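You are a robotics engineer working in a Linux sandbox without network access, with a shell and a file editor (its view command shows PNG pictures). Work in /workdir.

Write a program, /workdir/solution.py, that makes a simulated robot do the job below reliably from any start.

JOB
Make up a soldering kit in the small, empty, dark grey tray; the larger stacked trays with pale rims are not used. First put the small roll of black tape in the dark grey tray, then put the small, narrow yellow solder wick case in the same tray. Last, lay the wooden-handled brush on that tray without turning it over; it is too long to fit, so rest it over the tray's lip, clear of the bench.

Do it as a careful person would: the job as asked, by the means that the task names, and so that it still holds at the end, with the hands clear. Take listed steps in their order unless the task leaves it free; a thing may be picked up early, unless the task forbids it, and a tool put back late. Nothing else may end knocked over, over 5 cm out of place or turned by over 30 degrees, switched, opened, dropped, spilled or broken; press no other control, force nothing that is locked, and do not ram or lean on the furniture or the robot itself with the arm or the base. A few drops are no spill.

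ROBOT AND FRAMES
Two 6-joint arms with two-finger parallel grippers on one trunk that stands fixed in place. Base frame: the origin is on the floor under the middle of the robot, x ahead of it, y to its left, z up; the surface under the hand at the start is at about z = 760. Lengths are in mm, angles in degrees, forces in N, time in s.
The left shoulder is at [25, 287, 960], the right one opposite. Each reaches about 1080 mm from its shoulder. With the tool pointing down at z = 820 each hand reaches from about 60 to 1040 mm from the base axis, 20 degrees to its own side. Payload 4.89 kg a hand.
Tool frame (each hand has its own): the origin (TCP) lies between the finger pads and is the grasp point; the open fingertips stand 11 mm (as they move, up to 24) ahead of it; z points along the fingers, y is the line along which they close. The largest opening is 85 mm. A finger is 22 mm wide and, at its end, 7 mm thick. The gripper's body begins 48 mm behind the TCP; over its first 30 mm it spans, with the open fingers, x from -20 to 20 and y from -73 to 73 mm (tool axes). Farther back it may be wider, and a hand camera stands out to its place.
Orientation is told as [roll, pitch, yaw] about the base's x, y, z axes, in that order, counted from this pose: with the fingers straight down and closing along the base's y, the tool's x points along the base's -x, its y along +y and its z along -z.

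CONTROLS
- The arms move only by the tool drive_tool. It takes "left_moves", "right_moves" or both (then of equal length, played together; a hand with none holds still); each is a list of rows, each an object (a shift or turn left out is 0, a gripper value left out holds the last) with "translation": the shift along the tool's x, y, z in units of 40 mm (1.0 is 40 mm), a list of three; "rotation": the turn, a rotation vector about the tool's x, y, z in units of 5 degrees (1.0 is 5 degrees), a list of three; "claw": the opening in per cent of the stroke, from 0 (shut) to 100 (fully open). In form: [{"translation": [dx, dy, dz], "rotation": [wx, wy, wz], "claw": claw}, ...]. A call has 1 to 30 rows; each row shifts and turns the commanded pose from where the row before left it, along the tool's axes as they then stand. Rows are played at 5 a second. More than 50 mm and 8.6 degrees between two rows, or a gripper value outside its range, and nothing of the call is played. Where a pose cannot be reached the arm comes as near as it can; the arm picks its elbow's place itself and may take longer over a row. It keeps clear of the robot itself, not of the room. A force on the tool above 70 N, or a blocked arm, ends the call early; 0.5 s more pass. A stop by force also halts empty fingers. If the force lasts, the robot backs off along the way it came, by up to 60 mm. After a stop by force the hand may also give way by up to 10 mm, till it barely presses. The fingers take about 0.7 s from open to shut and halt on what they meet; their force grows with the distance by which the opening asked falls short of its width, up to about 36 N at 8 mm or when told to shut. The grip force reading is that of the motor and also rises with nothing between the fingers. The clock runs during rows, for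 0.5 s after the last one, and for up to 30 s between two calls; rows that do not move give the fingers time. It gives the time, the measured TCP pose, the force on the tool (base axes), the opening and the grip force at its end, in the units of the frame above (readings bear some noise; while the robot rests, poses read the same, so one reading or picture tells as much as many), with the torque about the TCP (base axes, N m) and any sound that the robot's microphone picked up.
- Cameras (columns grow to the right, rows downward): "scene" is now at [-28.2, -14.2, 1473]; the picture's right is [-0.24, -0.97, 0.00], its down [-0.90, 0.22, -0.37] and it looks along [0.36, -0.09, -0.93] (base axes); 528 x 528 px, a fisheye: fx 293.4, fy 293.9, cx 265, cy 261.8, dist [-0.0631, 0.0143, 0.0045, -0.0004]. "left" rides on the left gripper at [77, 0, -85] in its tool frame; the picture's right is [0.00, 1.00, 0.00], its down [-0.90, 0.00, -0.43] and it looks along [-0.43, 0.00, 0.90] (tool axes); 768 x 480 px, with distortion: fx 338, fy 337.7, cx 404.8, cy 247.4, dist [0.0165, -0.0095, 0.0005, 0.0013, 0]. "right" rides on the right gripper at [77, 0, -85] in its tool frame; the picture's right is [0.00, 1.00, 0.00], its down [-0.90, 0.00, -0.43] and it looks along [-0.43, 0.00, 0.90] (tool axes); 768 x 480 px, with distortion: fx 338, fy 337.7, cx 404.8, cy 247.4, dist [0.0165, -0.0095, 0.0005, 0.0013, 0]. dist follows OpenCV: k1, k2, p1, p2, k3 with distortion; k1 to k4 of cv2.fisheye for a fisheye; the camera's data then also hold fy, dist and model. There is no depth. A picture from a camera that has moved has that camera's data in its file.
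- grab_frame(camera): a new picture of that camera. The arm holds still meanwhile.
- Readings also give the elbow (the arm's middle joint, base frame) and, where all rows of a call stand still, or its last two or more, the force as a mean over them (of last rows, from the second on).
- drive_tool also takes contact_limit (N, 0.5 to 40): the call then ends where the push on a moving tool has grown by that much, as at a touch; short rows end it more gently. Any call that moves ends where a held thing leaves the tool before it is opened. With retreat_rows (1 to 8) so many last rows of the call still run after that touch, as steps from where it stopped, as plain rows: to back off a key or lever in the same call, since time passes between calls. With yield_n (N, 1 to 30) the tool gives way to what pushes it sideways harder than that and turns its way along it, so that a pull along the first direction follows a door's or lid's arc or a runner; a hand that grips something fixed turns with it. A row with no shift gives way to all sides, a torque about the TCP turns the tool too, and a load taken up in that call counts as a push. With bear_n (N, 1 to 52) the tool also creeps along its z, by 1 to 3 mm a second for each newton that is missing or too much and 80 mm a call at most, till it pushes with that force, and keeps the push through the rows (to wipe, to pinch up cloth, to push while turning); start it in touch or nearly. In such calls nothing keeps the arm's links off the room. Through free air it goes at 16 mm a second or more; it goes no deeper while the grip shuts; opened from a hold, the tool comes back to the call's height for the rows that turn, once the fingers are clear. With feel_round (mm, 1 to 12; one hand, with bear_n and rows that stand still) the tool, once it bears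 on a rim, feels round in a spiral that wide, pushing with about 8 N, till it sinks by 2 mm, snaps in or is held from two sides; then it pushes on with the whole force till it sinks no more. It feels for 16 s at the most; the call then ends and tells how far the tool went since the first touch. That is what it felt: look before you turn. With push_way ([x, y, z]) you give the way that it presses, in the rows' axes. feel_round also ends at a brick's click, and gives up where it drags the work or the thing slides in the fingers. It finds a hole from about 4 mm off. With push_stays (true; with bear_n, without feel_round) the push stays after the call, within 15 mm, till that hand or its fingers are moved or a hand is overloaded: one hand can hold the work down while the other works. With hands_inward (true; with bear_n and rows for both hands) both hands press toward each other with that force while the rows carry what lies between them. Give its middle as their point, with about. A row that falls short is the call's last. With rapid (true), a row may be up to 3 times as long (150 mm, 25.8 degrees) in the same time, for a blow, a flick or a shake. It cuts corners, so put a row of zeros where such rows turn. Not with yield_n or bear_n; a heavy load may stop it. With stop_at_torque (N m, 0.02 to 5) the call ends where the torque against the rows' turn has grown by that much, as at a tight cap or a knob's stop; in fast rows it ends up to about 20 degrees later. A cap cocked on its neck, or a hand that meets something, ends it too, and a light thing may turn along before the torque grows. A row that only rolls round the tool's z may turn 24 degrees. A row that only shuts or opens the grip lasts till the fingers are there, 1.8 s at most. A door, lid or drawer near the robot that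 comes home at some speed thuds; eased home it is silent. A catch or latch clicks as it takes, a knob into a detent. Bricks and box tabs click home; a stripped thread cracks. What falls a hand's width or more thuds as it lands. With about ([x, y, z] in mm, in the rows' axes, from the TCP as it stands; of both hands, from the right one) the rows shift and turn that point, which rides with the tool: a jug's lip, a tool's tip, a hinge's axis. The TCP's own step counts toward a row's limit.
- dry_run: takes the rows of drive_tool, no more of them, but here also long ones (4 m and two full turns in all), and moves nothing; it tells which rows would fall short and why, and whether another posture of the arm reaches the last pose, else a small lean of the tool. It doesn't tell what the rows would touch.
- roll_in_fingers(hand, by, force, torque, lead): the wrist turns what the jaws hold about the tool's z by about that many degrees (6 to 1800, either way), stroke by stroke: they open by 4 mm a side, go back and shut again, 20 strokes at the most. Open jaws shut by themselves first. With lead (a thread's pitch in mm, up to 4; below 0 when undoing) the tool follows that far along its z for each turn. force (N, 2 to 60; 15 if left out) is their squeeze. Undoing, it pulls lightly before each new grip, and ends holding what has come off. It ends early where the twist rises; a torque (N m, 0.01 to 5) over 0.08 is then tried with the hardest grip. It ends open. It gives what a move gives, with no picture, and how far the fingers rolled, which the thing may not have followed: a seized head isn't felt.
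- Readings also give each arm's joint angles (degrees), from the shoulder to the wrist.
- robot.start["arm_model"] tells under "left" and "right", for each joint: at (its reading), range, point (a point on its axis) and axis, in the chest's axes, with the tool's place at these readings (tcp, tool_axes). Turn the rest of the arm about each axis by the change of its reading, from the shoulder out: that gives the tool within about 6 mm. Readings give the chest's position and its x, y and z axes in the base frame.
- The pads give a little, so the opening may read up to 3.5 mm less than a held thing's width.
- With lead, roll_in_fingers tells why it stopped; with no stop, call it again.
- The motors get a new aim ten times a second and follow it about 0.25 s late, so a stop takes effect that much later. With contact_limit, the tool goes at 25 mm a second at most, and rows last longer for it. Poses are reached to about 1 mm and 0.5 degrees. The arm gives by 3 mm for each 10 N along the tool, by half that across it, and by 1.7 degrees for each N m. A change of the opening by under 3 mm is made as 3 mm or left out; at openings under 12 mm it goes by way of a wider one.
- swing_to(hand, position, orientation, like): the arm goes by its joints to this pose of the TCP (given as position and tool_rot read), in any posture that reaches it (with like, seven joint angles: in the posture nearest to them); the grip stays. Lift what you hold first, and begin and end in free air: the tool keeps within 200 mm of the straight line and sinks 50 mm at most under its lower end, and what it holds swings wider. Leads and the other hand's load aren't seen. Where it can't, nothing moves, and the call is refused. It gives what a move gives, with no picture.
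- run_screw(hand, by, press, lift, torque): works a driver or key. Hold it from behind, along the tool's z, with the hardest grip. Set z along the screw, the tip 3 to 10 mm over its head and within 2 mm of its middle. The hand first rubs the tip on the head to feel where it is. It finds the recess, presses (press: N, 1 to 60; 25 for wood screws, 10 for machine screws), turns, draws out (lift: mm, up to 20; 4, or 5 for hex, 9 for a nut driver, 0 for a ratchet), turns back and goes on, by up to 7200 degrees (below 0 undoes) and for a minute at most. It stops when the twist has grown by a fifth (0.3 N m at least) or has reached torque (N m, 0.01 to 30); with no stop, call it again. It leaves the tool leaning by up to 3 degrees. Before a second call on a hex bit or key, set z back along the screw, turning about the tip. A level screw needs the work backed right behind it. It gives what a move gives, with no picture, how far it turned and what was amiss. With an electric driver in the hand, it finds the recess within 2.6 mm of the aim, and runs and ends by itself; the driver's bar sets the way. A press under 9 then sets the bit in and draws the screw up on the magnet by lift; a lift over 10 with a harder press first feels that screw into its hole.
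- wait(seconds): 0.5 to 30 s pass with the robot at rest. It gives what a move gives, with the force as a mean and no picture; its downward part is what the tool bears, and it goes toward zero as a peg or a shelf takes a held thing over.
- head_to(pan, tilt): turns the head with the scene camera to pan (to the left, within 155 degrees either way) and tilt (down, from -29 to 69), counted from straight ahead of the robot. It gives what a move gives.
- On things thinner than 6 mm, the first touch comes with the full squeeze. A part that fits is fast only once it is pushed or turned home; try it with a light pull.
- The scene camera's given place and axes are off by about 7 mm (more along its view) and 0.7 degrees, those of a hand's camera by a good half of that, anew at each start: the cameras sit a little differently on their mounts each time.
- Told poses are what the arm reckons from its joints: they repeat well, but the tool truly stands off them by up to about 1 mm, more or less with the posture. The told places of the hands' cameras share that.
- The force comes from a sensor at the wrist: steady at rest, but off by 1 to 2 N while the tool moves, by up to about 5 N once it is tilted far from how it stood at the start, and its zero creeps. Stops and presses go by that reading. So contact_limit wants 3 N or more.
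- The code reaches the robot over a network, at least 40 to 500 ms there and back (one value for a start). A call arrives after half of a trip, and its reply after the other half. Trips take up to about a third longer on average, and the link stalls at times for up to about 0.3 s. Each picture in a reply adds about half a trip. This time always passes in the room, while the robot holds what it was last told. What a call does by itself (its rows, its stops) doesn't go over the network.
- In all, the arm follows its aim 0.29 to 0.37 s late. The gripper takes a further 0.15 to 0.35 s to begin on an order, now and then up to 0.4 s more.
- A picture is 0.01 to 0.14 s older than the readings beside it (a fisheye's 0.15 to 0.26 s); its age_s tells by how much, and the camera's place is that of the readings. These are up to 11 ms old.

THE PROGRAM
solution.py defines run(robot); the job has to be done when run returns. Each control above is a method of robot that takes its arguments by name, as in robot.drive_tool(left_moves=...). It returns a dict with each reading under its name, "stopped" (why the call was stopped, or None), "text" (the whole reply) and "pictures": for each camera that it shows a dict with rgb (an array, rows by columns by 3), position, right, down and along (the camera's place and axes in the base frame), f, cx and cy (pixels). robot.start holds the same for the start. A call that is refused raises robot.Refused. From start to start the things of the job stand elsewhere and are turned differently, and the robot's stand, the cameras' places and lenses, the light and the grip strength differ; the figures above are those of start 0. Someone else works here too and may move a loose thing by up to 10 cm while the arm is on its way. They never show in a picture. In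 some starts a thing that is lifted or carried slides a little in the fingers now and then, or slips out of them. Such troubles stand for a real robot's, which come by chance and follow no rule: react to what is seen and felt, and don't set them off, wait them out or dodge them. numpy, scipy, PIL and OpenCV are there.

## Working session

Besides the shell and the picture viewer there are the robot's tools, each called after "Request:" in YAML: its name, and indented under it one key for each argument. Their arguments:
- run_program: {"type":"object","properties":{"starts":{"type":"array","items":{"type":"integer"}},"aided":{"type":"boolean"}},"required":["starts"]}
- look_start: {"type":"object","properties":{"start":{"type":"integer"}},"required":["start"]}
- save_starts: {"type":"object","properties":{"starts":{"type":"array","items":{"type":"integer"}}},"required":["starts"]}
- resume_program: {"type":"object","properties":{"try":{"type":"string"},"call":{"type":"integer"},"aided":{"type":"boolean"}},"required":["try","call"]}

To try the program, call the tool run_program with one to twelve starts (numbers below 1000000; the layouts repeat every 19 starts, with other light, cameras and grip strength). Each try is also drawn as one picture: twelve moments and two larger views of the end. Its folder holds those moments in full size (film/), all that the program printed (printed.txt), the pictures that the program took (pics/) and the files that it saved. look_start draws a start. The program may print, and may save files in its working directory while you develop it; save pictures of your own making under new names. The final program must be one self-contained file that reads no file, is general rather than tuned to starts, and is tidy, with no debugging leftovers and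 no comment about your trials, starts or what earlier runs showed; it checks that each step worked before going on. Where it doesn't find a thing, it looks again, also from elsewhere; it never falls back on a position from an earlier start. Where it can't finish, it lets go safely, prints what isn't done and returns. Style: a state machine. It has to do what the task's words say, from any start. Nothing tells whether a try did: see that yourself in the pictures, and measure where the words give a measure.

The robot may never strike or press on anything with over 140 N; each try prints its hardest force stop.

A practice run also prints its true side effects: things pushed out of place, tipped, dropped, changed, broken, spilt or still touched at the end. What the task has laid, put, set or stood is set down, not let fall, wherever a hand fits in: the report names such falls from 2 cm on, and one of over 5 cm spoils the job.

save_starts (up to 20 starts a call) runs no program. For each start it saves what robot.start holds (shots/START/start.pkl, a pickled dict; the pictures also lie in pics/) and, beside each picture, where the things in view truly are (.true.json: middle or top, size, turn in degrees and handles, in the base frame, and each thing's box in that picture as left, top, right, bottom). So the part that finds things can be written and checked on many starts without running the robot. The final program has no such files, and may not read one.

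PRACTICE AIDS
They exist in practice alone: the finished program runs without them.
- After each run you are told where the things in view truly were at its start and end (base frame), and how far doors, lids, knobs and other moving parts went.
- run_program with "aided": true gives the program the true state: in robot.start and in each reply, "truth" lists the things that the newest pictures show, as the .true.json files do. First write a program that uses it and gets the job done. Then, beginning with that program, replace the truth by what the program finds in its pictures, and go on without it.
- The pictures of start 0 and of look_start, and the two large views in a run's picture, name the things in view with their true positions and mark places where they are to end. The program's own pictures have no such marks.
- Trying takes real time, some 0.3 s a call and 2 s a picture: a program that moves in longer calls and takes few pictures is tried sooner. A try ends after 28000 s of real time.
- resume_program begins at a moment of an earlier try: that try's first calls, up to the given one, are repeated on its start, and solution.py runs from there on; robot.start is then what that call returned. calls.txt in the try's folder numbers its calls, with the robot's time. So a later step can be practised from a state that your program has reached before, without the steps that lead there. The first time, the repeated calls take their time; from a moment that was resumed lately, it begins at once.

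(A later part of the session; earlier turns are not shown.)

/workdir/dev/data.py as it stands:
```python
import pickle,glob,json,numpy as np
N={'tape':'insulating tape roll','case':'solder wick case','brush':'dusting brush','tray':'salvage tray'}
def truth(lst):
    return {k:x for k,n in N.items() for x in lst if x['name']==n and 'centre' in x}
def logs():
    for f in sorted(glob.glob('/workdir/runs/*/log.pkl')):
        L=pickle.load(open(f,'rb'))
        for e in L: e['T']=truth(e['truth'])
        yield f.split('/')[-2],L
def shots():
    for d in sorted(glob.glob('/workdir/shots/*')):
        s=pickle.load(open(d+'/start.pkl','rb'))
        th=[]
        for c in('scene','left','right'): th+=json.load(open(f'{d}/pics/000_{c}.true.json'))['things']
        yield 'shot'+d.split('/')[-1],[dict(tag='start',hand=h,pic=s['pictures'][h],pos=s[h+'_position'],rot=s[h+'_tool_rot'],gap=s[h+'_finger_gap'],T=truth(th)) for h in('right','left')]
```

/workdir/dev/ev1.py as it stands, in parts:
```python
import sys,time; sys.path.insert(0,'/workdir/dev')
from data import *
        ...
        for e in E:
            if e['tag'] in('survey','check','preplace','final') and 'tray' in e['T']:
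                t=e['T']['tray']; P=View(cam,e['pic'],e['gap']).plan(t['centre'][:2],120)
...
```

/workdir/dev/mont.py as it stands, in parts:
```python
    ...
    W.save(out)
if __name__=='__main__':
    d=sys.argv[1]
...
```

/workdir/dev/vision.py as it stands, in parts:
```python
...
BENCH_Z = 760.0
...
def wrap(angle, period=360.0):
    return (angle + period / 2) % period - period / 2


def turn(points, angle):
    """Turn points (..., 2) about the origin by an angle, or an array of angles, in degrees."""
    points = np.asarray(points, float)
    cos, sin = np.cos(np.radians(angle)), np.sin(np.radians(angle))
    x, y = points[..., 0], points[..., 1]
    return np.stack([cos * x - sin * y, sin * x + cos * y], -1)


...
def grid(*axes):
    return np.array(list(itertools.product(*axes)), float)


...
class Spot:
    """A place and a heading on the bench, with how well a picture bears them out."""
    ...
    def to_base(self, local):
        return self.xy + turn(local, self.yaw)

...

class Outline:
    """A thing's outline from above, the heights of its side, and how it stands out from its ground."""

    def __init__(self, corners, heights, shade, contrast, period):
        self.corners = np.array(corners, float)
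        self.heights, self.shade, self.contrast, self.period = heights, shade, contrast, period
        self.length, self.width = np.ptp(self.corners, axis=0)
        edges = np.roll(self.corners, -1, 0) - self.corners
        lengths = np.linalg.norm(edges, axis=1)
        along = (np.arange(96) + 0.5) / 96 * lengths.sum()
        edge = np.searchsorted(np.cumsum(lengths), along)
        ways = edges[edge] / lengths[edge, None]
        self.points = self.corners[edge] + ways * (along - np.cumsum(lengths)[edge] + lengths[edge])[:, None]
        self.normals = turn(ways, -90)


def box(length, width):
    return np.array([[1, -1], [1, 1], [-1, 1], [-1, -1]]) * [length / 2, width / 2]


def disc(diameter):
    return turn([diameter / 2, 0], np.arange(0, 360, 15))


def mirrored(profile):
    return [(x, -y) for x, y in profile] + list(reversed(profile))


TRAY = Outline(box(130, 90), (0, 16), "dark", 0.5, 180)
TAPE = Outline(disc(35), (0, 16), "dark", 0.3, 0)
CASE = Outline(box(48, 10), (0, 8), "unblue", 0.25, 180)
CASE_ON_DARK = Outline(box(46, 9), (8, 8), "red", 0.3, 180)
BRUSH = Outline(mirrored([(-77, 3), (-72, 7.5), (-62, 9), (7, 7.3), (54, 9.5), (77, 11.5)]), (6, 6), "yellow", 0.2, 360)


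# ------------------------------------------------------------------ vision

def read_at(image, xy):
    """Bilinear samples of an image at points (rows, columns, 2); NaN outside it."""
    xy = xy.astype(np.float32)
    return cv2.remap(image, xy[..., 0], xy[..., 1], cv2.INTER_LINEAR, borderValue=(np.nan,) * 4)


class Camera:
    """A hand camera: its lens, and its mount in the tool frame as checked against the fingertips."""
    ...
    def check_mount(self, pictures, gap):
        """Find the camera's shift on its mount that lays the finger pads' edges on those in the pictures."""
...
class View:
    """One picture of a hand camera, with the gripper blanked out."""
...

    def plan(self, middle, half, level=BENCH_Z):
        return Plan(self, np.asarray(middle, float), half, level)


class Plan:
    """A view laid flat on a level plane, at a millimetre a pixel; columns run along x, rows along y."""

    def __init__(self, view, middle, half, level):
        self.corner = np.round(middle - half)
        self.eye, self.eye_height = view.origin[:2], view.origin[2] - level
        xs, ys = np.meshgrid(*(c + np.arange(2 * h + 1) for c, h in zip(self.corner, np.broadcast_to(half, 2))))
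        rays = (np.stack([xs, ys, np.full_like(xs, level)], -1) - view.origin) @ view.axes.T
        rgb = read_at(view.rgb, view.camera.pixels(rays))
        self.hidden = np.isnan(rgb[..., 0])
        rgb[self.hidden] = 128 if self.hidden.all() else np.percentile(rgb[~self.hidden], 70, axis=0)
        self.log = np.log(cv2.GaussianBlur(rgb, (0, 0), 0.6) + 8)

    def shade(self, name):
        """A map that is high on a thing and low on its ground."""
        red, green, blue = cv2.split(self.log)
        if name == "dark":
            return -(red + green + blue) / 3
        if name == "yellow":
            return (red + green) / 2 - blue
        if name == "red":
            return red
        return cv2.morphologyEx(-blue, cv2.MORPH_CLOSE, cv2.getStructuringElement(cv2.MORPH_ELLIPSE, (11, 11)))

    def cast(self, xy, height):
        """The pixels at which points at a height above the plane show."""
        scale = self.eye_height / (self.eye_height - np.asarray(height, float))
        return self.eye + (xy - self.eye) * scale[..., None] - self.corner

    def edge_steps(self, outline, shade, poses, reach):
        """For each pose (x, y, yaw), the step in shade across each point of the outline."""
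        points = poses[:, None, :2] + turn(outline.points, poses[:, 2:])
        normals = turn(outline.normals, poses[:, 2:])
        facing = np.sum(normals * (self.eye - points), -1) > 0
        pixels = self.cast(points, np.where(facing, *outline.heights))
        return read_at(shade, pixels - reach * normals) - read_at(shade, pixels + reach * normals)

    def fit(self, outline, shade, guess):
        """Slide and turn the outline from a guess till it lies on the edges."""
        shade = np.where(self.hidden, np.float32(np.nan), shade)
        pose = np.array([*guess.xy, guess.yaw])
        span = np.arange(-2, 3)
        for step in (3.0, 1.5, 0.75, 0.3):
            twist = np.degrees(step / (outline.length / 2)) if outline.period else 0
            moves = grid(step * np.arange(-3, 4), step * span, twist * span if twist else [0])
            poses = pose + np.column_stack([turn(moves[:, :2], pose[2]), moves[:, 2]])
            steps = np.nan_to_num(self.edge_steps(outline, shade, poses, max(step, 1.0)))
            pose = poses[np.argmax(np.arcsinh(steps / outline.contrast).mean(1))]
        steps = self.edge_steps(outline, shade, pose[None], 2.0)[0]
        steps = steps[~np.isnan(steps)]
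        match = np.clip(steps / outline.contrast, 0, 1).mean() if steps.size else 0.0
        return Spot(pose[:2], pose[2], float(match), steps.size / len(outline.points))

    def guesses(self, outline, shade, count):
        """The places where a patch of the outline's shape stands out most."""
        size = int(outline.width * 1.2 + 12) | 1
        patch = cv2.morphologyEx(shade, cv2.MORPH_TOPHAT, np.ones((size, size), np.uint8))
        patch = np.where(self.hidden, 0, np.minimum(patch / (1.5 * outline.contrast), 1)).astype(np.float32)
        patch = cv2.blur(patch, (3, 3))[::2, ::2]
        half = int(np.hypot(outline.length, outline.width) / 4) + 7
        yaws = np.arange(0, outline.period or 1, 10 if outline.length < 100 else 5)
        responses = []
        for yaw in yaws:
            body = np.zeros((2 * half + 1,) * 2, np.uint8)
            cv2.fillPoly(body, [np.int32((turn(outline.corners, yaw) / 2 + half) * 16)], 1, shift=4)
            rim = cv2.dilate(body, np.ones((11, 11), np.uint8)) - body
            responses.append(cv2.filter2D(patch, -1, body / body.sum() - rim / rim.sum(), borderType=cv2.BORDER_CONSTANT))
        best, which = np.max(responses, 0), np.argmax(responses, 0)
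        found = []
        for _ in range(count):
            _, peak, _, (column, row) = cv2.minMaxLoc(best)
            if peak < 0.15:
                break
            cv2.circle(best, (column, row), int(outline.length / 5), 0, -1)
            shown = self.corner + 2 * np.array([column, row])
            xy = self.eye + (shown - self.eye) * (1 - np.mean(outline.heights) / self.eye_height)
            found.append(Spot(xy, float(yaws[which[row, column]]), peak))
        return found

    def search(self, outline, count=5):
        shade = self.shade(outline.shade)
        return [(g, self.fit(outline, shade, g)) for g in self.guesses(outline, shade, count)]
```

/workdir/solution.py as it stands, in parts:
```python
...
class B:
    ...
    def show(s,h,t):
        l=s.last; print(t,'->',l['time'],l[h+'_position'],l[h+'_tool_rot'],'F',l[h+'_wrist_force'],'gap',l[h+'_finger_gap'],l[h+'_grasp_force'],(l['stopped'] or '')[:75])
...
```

```bash
cat /tmp/bash_jobs.1000/7aff61db7ddd/stdout /tmp/bash_jobs.1000/7aff61db7ddd/stderr
```

```text
628.1325433254242
tray | 768 | TP | 50 | minpeak 0.39 | start8#20c m0.56 p0.51 s1.00 (418,-90) d10 | shot12#0s m0.73 p0.62 s0.91 (583,-132) d5 | start12#0s m0.78 p0.67 s0.90 (586,-133) d6
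   MISS | 6 | start7#20c m0.91 p0.00 s1.00 (544,-288) d0 | start7#21f m0.90 p0.00 s1.00 (544,-289) d0 | start8#0s m0.87 p0.00 s1.00 (417,-80) d0 | shot12#1s m1.00 p0.00 s1.00 (588,-131) d0
   FP | shot8#0s m0.61 p0.65 s0.79 (732,-510) d533 | start12#17s m0.60 p0.49 s0.82 (539,-587) d462 | shot7#0s m0.59 p0.61 s1.00 (727,-544) d313 | shot4#0s m0.59 p0.70 s0.84 (727,-564) d597 | shot6#0s m0.58 p0.63 s0.85 (677,-501) d441 | start8#20c m0.58 p0.35 s1.00 (413,-63) d17
tape | 768 | TP | 46 | minpeak 0.41 | start10#0s m1.00 p0.59 s1.00 (511,-502) d2 | start10#2h m1.00 p0.56 s1.00 (510,-501) d0 | start10#3n m1.00 p0.50 s1.00 (510,-501) d0
   MISS | 2 | start6#3n m1.00 p0.00 s1.00 (524,-297) d0 | start8#3n m1.00 p0.00 s1.00 (555,-188) d0
tape | 772 | TP | 6 | minpeak 0.44 | start8#7c m0.77 p0.48 s1.00 (440,-103) d1 | start7#7c m0.79 p0.45 s1.00 (578,-293) d1 | start12#7c m0.80 p0.47 s1.00 (619,-115) d2
   MISS | 33 | start10#7c m0.92 p0.00 s1.00 (437,-254) d0 | start10#13c m1.00 p0.00 s1.00 (437,-253) d0 | start10#14s m1.00 p0.00 s1.00 (438,-253) d0 | start10#23c m1.00 p0.00 s1.00 (438,-253) d0
   FP | shot7#0s m0.85 p0.53 s0.85 (666,-167) d371 | shot12#0s m0.81 p0.44 s1.00 (714,-122) d312 | start3#7c m0.77 p0.46 s0.90 (664,-122) d155 | start16#14s m0.77 p0.49 s1.00 (666,-75) d296 | start8#0s m0.76 p0.53 s0.81 (666,-122) d129 | start7#14s m0.74 p0.51 s1.00 (351,-643) d418
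case | 764 | TP | 71 | minpeak 0.42 | start7#8h m0.69 p0.48 s1.00 (612,-107) d5 | start16#0s m0.80 p0.63 s1.00 (410,-279) d2 | start3#2h m0.81 p0.66 s0.76 (455,-324) d10
   MISS | 1 | shot10#0s m0.97 p0.00 s1.00 (580,-270) d0
   FP | start16#2h m0.98 p0.65 s0.81 (664,-495) d335 | start16#2h m0.98 p0.70 s0.83 (665,-496) d336 | start12#0s m0.96 p0.75 s1.00 (416,-578) d320 | start3#0s m0.94 p0.71 s0.99 (667,-553) d315 | start12#0s m0.94 p0.77 s1.00 (418,24) d302 | start10#0s m0.93 p0.68 s1.00 (667,-594) d330
case2 | 768 | TP | 26 | minpeak 0.42 | start12#16c m0.82 p0.45 s1.00 (557,-103) d7 | start3#13c m0.97 p0.42 s1.00 (501,-109) d3 | start12#23c m1.00 p0.62 s1.00 (563,-107) d3
   MISS | 7 | start12#17s m1.00 p0.00 s1.00 (566,-106) d0 | start16#21f m1.00 p0.00 s1.00 (413,118) d0 | start6#14s m1.00 p0.00 s1.00 (418,-108) d0 | start6#21f m1.00 p0.00 s1.00 (419,-117) d0
   FP | shot13#0s m0.99 p0.74 s0.99 (802,-830) d530 | start8#20c m0.97 p0.54 s1.00 (407,-122) d77 | start3#15h m0.96 p0.77 s1.00 (435,100) d216 | start7#15h m0.96 p0.67 s1.00 (561,406) d663 | shot7#0s m0.96 p0.78 s1.00 (802,-879) d790 | start19#23c m0.95 p0.57 s1.00 (537,-70) d75
brush | 766 | TP | 37 | minpeak 0.51 | start10#0s m0.64 p0.53 s1.00 (615,17) d1 | start3#16n m0.68 p0.55 s1.00 (460,83) d3 | shot0#1s m0.70 p0.58 s1.00 (528,338) d1
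   MISS | 0
brush | 781 | TP | 9 | minpeak 0.53 | start3#21f m0.52 p0.53 s1.00 (553,-94) d10 | start7#20c m0.64 p0.56 s1.00 (534,-303) d4 | start12#24f m0.70 p0.54 s1.00 (585,-145) d4
   MISS | 7 | start10#23c m0.75 p0.00 s1.00 (455,-295) d0 | start10#24f m0.60 p0.00 s1.00 (457,-299) d0 | start12#23c m0.73 p0.00 s1.00 (584,-146) d0 | start19#24f m0.59 p0.00 s1.00 (521,-109) d0
   FP | start12#1s m0.79 p0.53 s1.00 (628,612) d464 | shot16#1s m0.74 p0.49 s1.00 (745,645) d404 | start6#1s m0.74 p0.49 s1.00 (538,619) d576 | start8#1s m0.70 p0.45 s1.00 (583,617) d348 | shot4#1s m0.69 p0.49 s0.86 (785,568) d306 | start3#0s m0.69 p0.48 s0.79 (456,85) d2
```

```bash
cd /workdir; python3 - <<'E'
s=open('dev/vision.py').read()
a=s.index('class Outline:'); b=s.index('# ------------------------------------------------------------------ vision')
s=s[:a]+'''class Outline:
    """A thing's patches as seen from above, the heights of its side, and how it stands out from its ground."""

    def __init__(self, patches, heights, shade, contrast, period):
        self.patches = [np.array(patch, float) for patch in patches]
        self.heights, self.shade, self.contrast, self.period = heights, shade, contrast, period
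        self.corners = np.vstack(self.patches)
        self.length, self.width = np.ptp(self.corners, axis=0)
        points, normals = [], []
        for patch in self.patches:
            for start, end in zip(patch, np.roll(patch, -1, 0)):
                length = np.linalg.norm(end - start)
                count = int(np.ceil(1.3 * np.sqrt(length)))
                points += [start + (end - start) * (i + 1) / (count + 1) for i in range(count)]
                normals += [turn(end - start, -90) / length] * count
        self.points, self.normals = np.array(points), np.array(normals)
        self.sides = np.round(np.arctan2(self.normals[:, 1], self.normals[:, 0]) / (np.pi / 2)).astype(int) % 4


def box(length, width):
    return np.array([[1, -1], [1, 1], [-1, 1], [-1, -1]]) * [length / 2, width / 2]


def disc(diameter):
    return turn([diameter / 2, 0], np.arange(0, 360, 22.5))


def mirrored(*profile):
    return [(x, -y) for x, y in profile] + list(reversed(profile))


TRAY = Outline([box(130, 90)], (0, 16), "dark", 0.5, 180)
TAPE = Outline([disc(35.5)], (0, 16), "dark", 0.25, 0)
CASE = Outline([box(48, 10)], (0, 8), "unblue", 0.2, 180)
CASE_ON_DARK = Outline([box(46, 9)], (8, 8), "red", 0.25, 180)
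BRUSH = Outline([mirrored((-77, 3.5), (-70, 8.3), (-60, 9), (7, 7.3)), mirrored((54, 9.5), (76, 11.5))],
                (6, 6), "yellow", 0.15, 360)


'''+s[b:]
a=s.index('class Plan:')
s=s[:a]+'''class Plan:
    """A view laid flat on a level plane, at a millimetre a pixel; columns run along x, rows along y."""

    def __init__(self, view, middle, half, level, ground=None):
        self.corner = np.round(middle - half)
        self.eye, self.eye_height = view.origin[:2], view.origin[2] - level
        xs, ys = np.meshgrid(*(c + np.arange(2 * h + 1) for c, h in zip(self.corner, np.broadcast_to(half, 2))))
        rays = (np.stack([xs, ys, np.full_like(xs, level)], -1) - view.origin) @ view.axes.T
        rgb = read_at(view.rgb, view.camera.pixels(rays.astype(np.float32)))
        self.hidden = np.isnan(rgb[..., 0])
        if ground is not None:
            self.hidden |= ~self.covered(ground, 0)
        shown = rgb[~self.hidden][::7]
        self.ground = np.percentile(shown, 70, axis=0) if len(shown) else np.full(3, 128.0)
        rgb[self.hidden] = self.ground
        self.log = np.log((cv2.GaussianBlur(rgb, (0, 0), 0.6) + 8) / (self.ground + 8)).astype(np.float32)

    def shade(self, name):
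        """A map that is high on a thing and low on its ground."""
        red, green, blue = cv2.split(self.log)
        if name == "dark":
            return -(red + green + blue) / 3
        if name == "yellow":
            return (red + green) / 2 - blue
        if name == "red":
            return red
        return cv2.morphologyEx(-blue, cv2.MORPH_CLOSE, cv2.getStructuringElement(cv2.MORPH_ELLIPSE, (11, 11)))

    def cast(self, xy, height):
        """The pixels at which points at a height above the plane show."""
        scale = self.eye_height / (self.eye_height - np.asarray(height, float))
        return self.eye + (xy - self.eye) * scale[..., None] - self.corner

    def covered(self, corners, *heights):
        """The pixels covered by a convex body with these corners at these heights."""
        mask = np.zeros(self.hidden.shape, np.uint8)
        pixels = np.vstack([self.cast(corners, height) for height in heights])
        cv2.fillConvexPoly(mask, cv2.convexHull(np.round(pixels).astype(np.int32)), 1)
        return mask > 0

    def beside_edges(self, outline, shade, poses, offsets):
        """For each pose (x, y, yaw), the shade at these distances outside each point of the outline."""
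        points = poses[:, None, :2] + turn(outline.points, poses[:, 2:])
        normals = turn(outline.normals, poses[:, 2:])
        facing = np.sum(normals * (self.eye - points), -1) > 0
        pixels = self.cast(points, np.where(facing, *outline.heights))
        return [read_at(shade, pixels + offset * normals) for offset in offsets]

    def fit(self, outline, guess, shade=None):
        """Slide and turn the outline from a guess till it lies on the edges."""
        shade = self.shade(outline.shade) if shade is None else shade
        shade = np.where(self.hidden, np.float32(np.nan), shade)
        pose = np.array([*guess.xy, guess.yaw])
        for step in (np.clip(outline.width / 15, 2, 5), 1.5, 0.75, 0.3):
            twists = np.degrees(step / (outline.length / 2)) * np.arange(-2, 3) if outline.period else [0]
            moves = grid(step * np.arange(-4, 5), step * np.arange(-3, 4), twists)
            poses = pose + np.column_stack([turn(moves[:, :2], pose[2]), moves[:, 2]])
            inner, outer = self.beside_edges(outline, shade, poses, np.array([-1, 1]) * max(step, 1.0))
            steps = np.nan_to_num(inner - outer) / outline.contrast
            pose = poses[np.argmax(np.arcsinh(steps).clip(-0.5, 2.5).mean(1))]
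        inner, outer = self.beside_edges(outline, shade, pose[None], (-2, 2.5))
        steps = np.clip((inner - outer)[0] / outline.contrast, 0, 1)
        seen = ~np.isnan(steps)
        sides = [steps[seen & (outline.sides == side)] for side in range(4)]
        sides = [side.mean() for side in sides if len(side) >= 3] or [0.0]
        return Spot(pose[:2], pose[2], float(np.mean(sides) + np.min(sides)) / 2, float(seen.mean()))

    def guesses(self, outline, shade, count):
        """The places where a patch of the outline's shape stands out most."""
        if outline.width < 50:
            size = int(outline.width * 1.2 + 12) | 1
            shade = cv2.morphologyEx(shade, cv2.MORPH_TOPHAT, np.ones((size, size), np.uint8))
        patch = np.where(self.hidden, 0, np.clip(shade / (1.5 * outline.contrast), 0, 1)).astype(np.float32)
        cell = 2 if outline.length < 100 else 3
        patch = cv2.blur(patch, (3, 3))[::cell, ::cell]
        half = int(np.hypot(outline.length, outline.width) / 2 / cell) + 6
        yaws = np.arange(0, outline.period or 1, 7.5)
        responses = []
        for yaw in yaws:
            body = np.zeros((2 * half + 1,) * 2, np.uint8)
            cv2.fillPoly(body, [np.int32((turn(p, yaw) / cell + half) * 16) for p in outline.patches], 1, shift=4)
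            rim = cv2.dilate(body, np.ones((9, 9), np.uint8)) - body
            kernel = np.float32(body / body.sum() - rim / rim.sum())
            responses.append(cv2.filter2D(patch, -1, kernel, borderType=cv2.BORDER_CONSTANT))
        best, which = np.max(responses, 0), np.argmax(responses, 0)
        for _ in range(count):
            _, peak, _, (column, row) = cv2.minMaxLoc(best)
            if peak < 0.2:
                break
            cv2.circle(best, (column, row), int(outline.length / 3 / cell), 0, -1)
            shown = self.corner + cell * np.array([column, row])
            xy = self.eye + (shown - self.eye) * (1 - np.mean(outline.heights) / self.eye_height)
            yield Spot(xy, float(yaws[which[row, column]]), peak)

    def looks(self, outline, spot):
        """The thing's darkness and yellowness against its surroundings, and the share of these that is bare."""
        pose = np.array([[*spot.xy, spot.yaw]])
        values = []
        for name in ("dark", "yellow"):
            shade = np.where(self.hidden, np.float32(np.nan), self.shade(name))
            inner, outer = (v[~np.isnan(v)] for v in self.beside_edges(outline, shade, pose, (-3, 7)))
            if not (len(inner) and len(outer)):
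                return 0.0, 0.0, 0.0
            values.append((np.median(inner) - np.median(outer), outer))
        (dark, outer_dark), (yellow, outer_yellow) = values
        return dark, yellow, np.mean((np.abs(outer_dark) < 0.55) & (np.abs(outer_yellow) < 0.2))

    def search(self, outline, count=8):
        shade = self.shade(outline.shade)
        return [(g, self.fit(outline, g, shade)) for g in self.guesses(outline, shade, count)]
'''
s=s.replace('''    def plan(self, middle, half, level=BENCH_Z):
        return Plan(self, np.asarray(middle, float), half, level)''','''    def plan(self, middle, half, level=BENCH_Z, ground=None):
        return Plan(self, np.asarray(middle, float), half, level, ground)''')
open('dev/vision.py','w').write(s)
E
cat > dev/ev2.py <<'E'
import os; os.environ['OPENBLAS_NUM_THREADS']='1'
import sys,time; sys.path.insert(0,'/workdir/dev')
from data import *
from vision import *
import itertools,multiprocessing as mp
cv2.setNumThreads(1)
def work(a):
    name,L=a; rows=[]
    for h in('right','left'):
        E=[e for e in L if e['hand']==h]
        cam=Camera(E[0]['pic'],E[0]['pos'],E[0]['rot'])
        op=[e for e in E if e['gap']>84]
        cam.check_mount([e['pic'] for e in op],op[0]['gap'])
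        for e in E:
            i=[x is e for x in L].index(True)
            if e['tag'] in('lifted','carried','preplace','near'): continue
            V=View(cam,e['pic'],e['gap'])
            P0=V.plan((560,e['pos'][1]),(280,420)) if e['tag'] in('survey','start') else V.plan(e['pos'][:2],170)
            jobs=[('tray',TRAY,P0,768),('tape',TAPE,P0,768),('case',CASE,P0,764),('brush',BRUSH,P0,766)]
            if e['tag'] in('check','final'):
                t=e['T']['tray']; tr=P0.fit(TRAY,Spot(np.array(t['centre'][:2]),t['yaw']))
                P1=V.plan(tr.xy,90,764,tr.to_base(box(122,82)))
                jobs+=[('tape2',TAPE,P1,772),('case2',CASE_ON_DARK,P1,768),('brush2',BRUSH,V.plan(tr.xy,140,775),781)]
            for k,o,P,z in jobs:
                t=e['T'].get(k.strip('2'))
                hit=False
                for g,f in P.search(o):
                    d=np.linalg.norm(f.xy-t['centre'][:2]) if t else 999
                    ok=d<16 and (not o.period or abs(wrap(f.yaw-t['yaw'],o.period))<8)
                    hit|=ok
                    if ok and t['centre'][2]!=z: continue
                    rows.append(dict(name=name,i=i,tag=e['tag'],k=k,ok=ok,d=d,peak=g.match,match=f.match,seen=f.seen,xy=f.xy,yaw=f.yaw,looks=P.looks(o,f)))
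                if t and not hit and t['centre'][2]==z:
                    f=P.fit(o,Spot(np.array(t['centre'][:2]),t['yaw']))
                    if f.seen>.9: rows.append(dict(name=name,i=i,tag=e['tag'],k=k,ok=None,d=0,peak=0,match=f.match,seen=f.seen,xy=f.xy,yaw=f.yaw,looks=P.looks(o,f)))
    return rows
if __name__=='__main__':
    t0=time.time()
    with mp.Pool(2) as p: rows=sum(p.imap(work,itertools.chain(logs(),shots())),[])
    pickle.dump(rows,open('/workdir/dev/rows.pkl','wb'))
    print(time.time()-t0)
E
cat > dev/ev2r.py <<'E'
import pickle,numpy as np
rows=pickle.load(open('/workdir/dev/rows.pkl','rb'))
def fmt(r): return f"{r['name'].split('_')[-1]}#{r['i']}{r['tag'][0]} m{r['match']:.2f} s{r['seen']:.2f} ({r['xy'][0]:.0f},{r['xy'][1]:.0f}) d{r['d']:.0f} L%.2f,%.2f,%.2f"%tuple(r['looks'])
for k in('tray','tape','tape2','case','case2','brush','brush2'):
    R=[r for r in rows if r['k']==k and r['seen']>(.75 if k[-1]!='2' else .4)]
    best={}
    for r in R:
        if r['ok'] and r['match']>best.get((r['name'],r['i']),{'match':-1})['match']: best[r['name'],r['i']]=r
    tp=sorted(best.values(),key=lambda r:r['match']); Lk=np.array([r['looks'] for r in tp])
    print(k,'TP',len(tp),'minpeak %.2f'%min(r['peak'] for r in tp),Lk.min(0).round(2),Lk.max(0).round(2),*[fmt(r) for r in tp[:3]],sep=' | ')
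    ms=[r for r in R if r['ok'] is None]
    print('   MISS',len(ms),*[fmt(r) for r in ms[:4]],sep=' | ')
    fp=sorted([r for r in R if r['ok'] is not None and not r['ok']],key=lambda r:-r['match'])
    print('   FP',*[fmt(r) for r in fp[:5]],sep=' | ')
E
python3 dev/ev2.py; python3 dev/ev2r.py
```

```text
189.72668433189392
tray | TP | 54 | minpeak 0.34 | [ 1.03 -0.17  0.57] | [1.69 0.01 1.  ] | start19#17s m0.59 s1.00 (502,-105) d9 L1.57,-0.09,1.00 | shot9#0s m0.63 s1.00 (622,61) d4 L1.30,-0.08,1.00 | start12#0s m0.65 s0.91 (586,-133) d6 L1.04,0.01,1.00
   MISS | 2 | start7#20c m0.81 s1.00 (544,-288) d0 L1.56,-0.13,0.68 | start8#14s m0.90 s1.00 (418,-80) d0 L1.44,-0.08,0.71
   FP | shot1#0s m0.39 s0.82 (759,-766) d832 L0.30,-0.03,0.92 | shot1#0s m0.36 s1.00 (666,-447) d508 L1.20,-0.04,0.43 | shot14#0s m0.34 s0.79 (698,-484) d554 L1.12,-0.06,0.62 | shot16#0s m0.34 s1.00 (727,-467) d643 L1.10,-0.07,0.73 | shot1#0s m0.33 s1.00 (742,-443) d548 L0.96,-0.02,0.27
tape | TP | 29 | minpeak 0.38 | [ 1.39 -0.1   0.88] | [1.81 0.07 1.  ] | start10#0s m1.00 s1.00 (512,-502) d2 L1.64,-0.03,1.00 | start10#2h m1.00 s1.00 (510,-501) d0 L1.60,-0.07,0.94 | start12#0s m1.00 s1.00 (508,-359) d3 L1.40,0.07,1.00
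   MISS | 3 | start6#2h m1.00 s1.00 (524,-296) d0 L1.58,-0.06,0.92 | start8#2h m1.00 s1.00 (555,-188) d0 L1.54,-0.08,0.94 | shot5#0s m1.00 s1.00 (601,-299) d0 L1.57,-0.08,1.00
   FP | shot13#0s m0.90 s1.00 (795,-812) d630 L0.92,-0.07,0.52 | shot12#0s m0.75 s1.00 (714,-123) d312 L0.69,0.45,0.97 | shot7#0s m0.70 s0.88 (665,-168) d370 L0.68,0.47,0.94 | start16#14s m0.68 s1.00 (666,-75) d296 L0.69,0.41,1.00 | start12#17s m0.67 s1.00 (698,-470) d364 L0.84,-0.00,0.70
tape2 | TP | 32 | minpeak 0.28 | [ 0.2  -0.01  0.  ] | [0.76 0.05 1.  ] | start6#21f m0.50 s1.00 (467,-103) d7 L0.20,-0.01,0.64 | start19#24f m0.74 s1.00 (497,-67) d4 L0.42,0.02,0.53 | start10#24f m0.75 s1.00 (437,-254) d0 L0.49,0.02,0.81
   MISS | 0
   FP | start12#7c m0.84 s0.44 (631,-96) d24 L0.39,0.03,0.74 | start12#7c m0.83 s0.45 (631,-97) d23 L0.32,0.03,0.75 | start19#16c m0.82 s0.44 (507,-43) d24 L0.25,-0.00,0.60 | start19#16c m0.78 s0.44 (506,-43) d23 L0.30,-0.00,0.56 | start3#20c m0.72 s0.41 (531,-34) d24 L0.38,-0.00,0.46
case | TP | 41 | minpeak 0.46 | [-0.1   0.13  1.  ] | [0.9  1.46 1.  ] | start8#1s m0.77 s1.00 (635,-63) d2 L0.74,0.52,1.00 | start16#0s m0.86 s1.00 (410,-279) d2 L-0.00,0.17,1.00 | start12#8h m0.88 s1.00 (496,-268) d1 L0.11,0.24,1.00
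   MISS | 1 | shot10#0s m1.00 s1.00 (580,-270) d0 L0.56,0.37,1.00
   FP | start16#2h m1.00 s0.80 (664,-496) d335 L1.61,-0.06,0.76 | start7#2h m0.99 s0.77 (550,-347) d243 L1.23,-0.05,0.68 | start8#2h m0.86 s0.80 (676,-134) d84 L0.38,0.33,1.00 | start12#11h m0.83 s1.00 (394,-336) d94 L0.68,0.02,0.00 | start12#8h m0.82 s1.00 (401,-276) d94 L0.65,0.02,0.00
case2 | TP | 24 | minpeak 0.49 | [-1.05  0.29  0.  ] | [-0.63  0.85  1.  ] | start10#13c m1.00 s1.00 (409,-303) d2 L-0.82,0.38,1.00 | start10#23c m1.00 s1.00 (410,-303) d1 L-0.88,0.38,1.00 | start10#24f m1.00 s1.00 (410,-303) d1 L-0.91,0.42,0.58
   MISS | 0
   FP | start8#20c m0.87 s0.85 (407,-119) d74 L-1.30,0.07,0.82 | start12#24f m0.84 s0.85 (619,-151) d73 L-0.90,0.01,0.82 | start10#23c m0.83 s0.85 (472,-264) d73 L-1.07,0.05,0.64 | start7#21f m0.83 s1.00 (512,-285) d37 L-1.20,-0.07,0.38 | start7#21f m0.79 s1.00 (512,-285) d37 L-1.24,-0.07,0.38
brush | TP | 28 | minpeak 0.74 | [0.2  0.38 0.82] | [0.45 0.51 1.  ] | start6#0s m0.69 s0.89 (511,51) d8 L0.32,0.45,0.91 | start3#1s m0.76 s1.00 (461,81) d5 L0.34,0.43,0.97 | start3#15h m0.78 s1.00 (460,83) d3 L0.38,0.47,1.00
   MISS | 0
   FP | shot12#1s m0.59 s0.83 (453,118) d71 L0.39,0.46,0.79 | start12#24f m0.57 s0.84 (518,-131) d67 L-0.71,0.55,0.40 | start10#1s m0.55 s0.86 (809,385) d416 L0.34,0.25,0.46 | start7#1s m0.54 s0.84 (807,381) d231 L0.50,0.29,0.50 | start8#1s m0.54 s1.00 (629,318) d119 L0.31,0.12,0.75
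brush2 | TP | 16 | minpeak 0.67 | [-0.12  0.48  0.41] | [0.16 0.56 0.54] | start3#20c m0.78 s1.00 (546,-96) d3 L-0.02,0.53,0.50 | start7#20c m0.80 s1.00 (537,-303) d1 L0.01,0.51,0.45 | start3#21f m0.88 s1.00 (546,-98) d2 L-0.12,0.51,0.49
   MISS | 0
   FP | start10#23c m1.00 s0.64 (419,-355) d69 L-0.56,0.62,0.31 | start12#23c m1.00 s0.64 (516,-130) d68 L-0.66,0.59,0.29 | start19#23c m1.00 s0.64 (490,-167) d70 L-0.55,0.62,0.31 | start6#20c m1.00 s0.64 (396,-166) d70 L-0.62,0.60,0.31 | start8#20c m1.00 s0.64 (388,-16) d68 L-0.59,0.61,0.24
```

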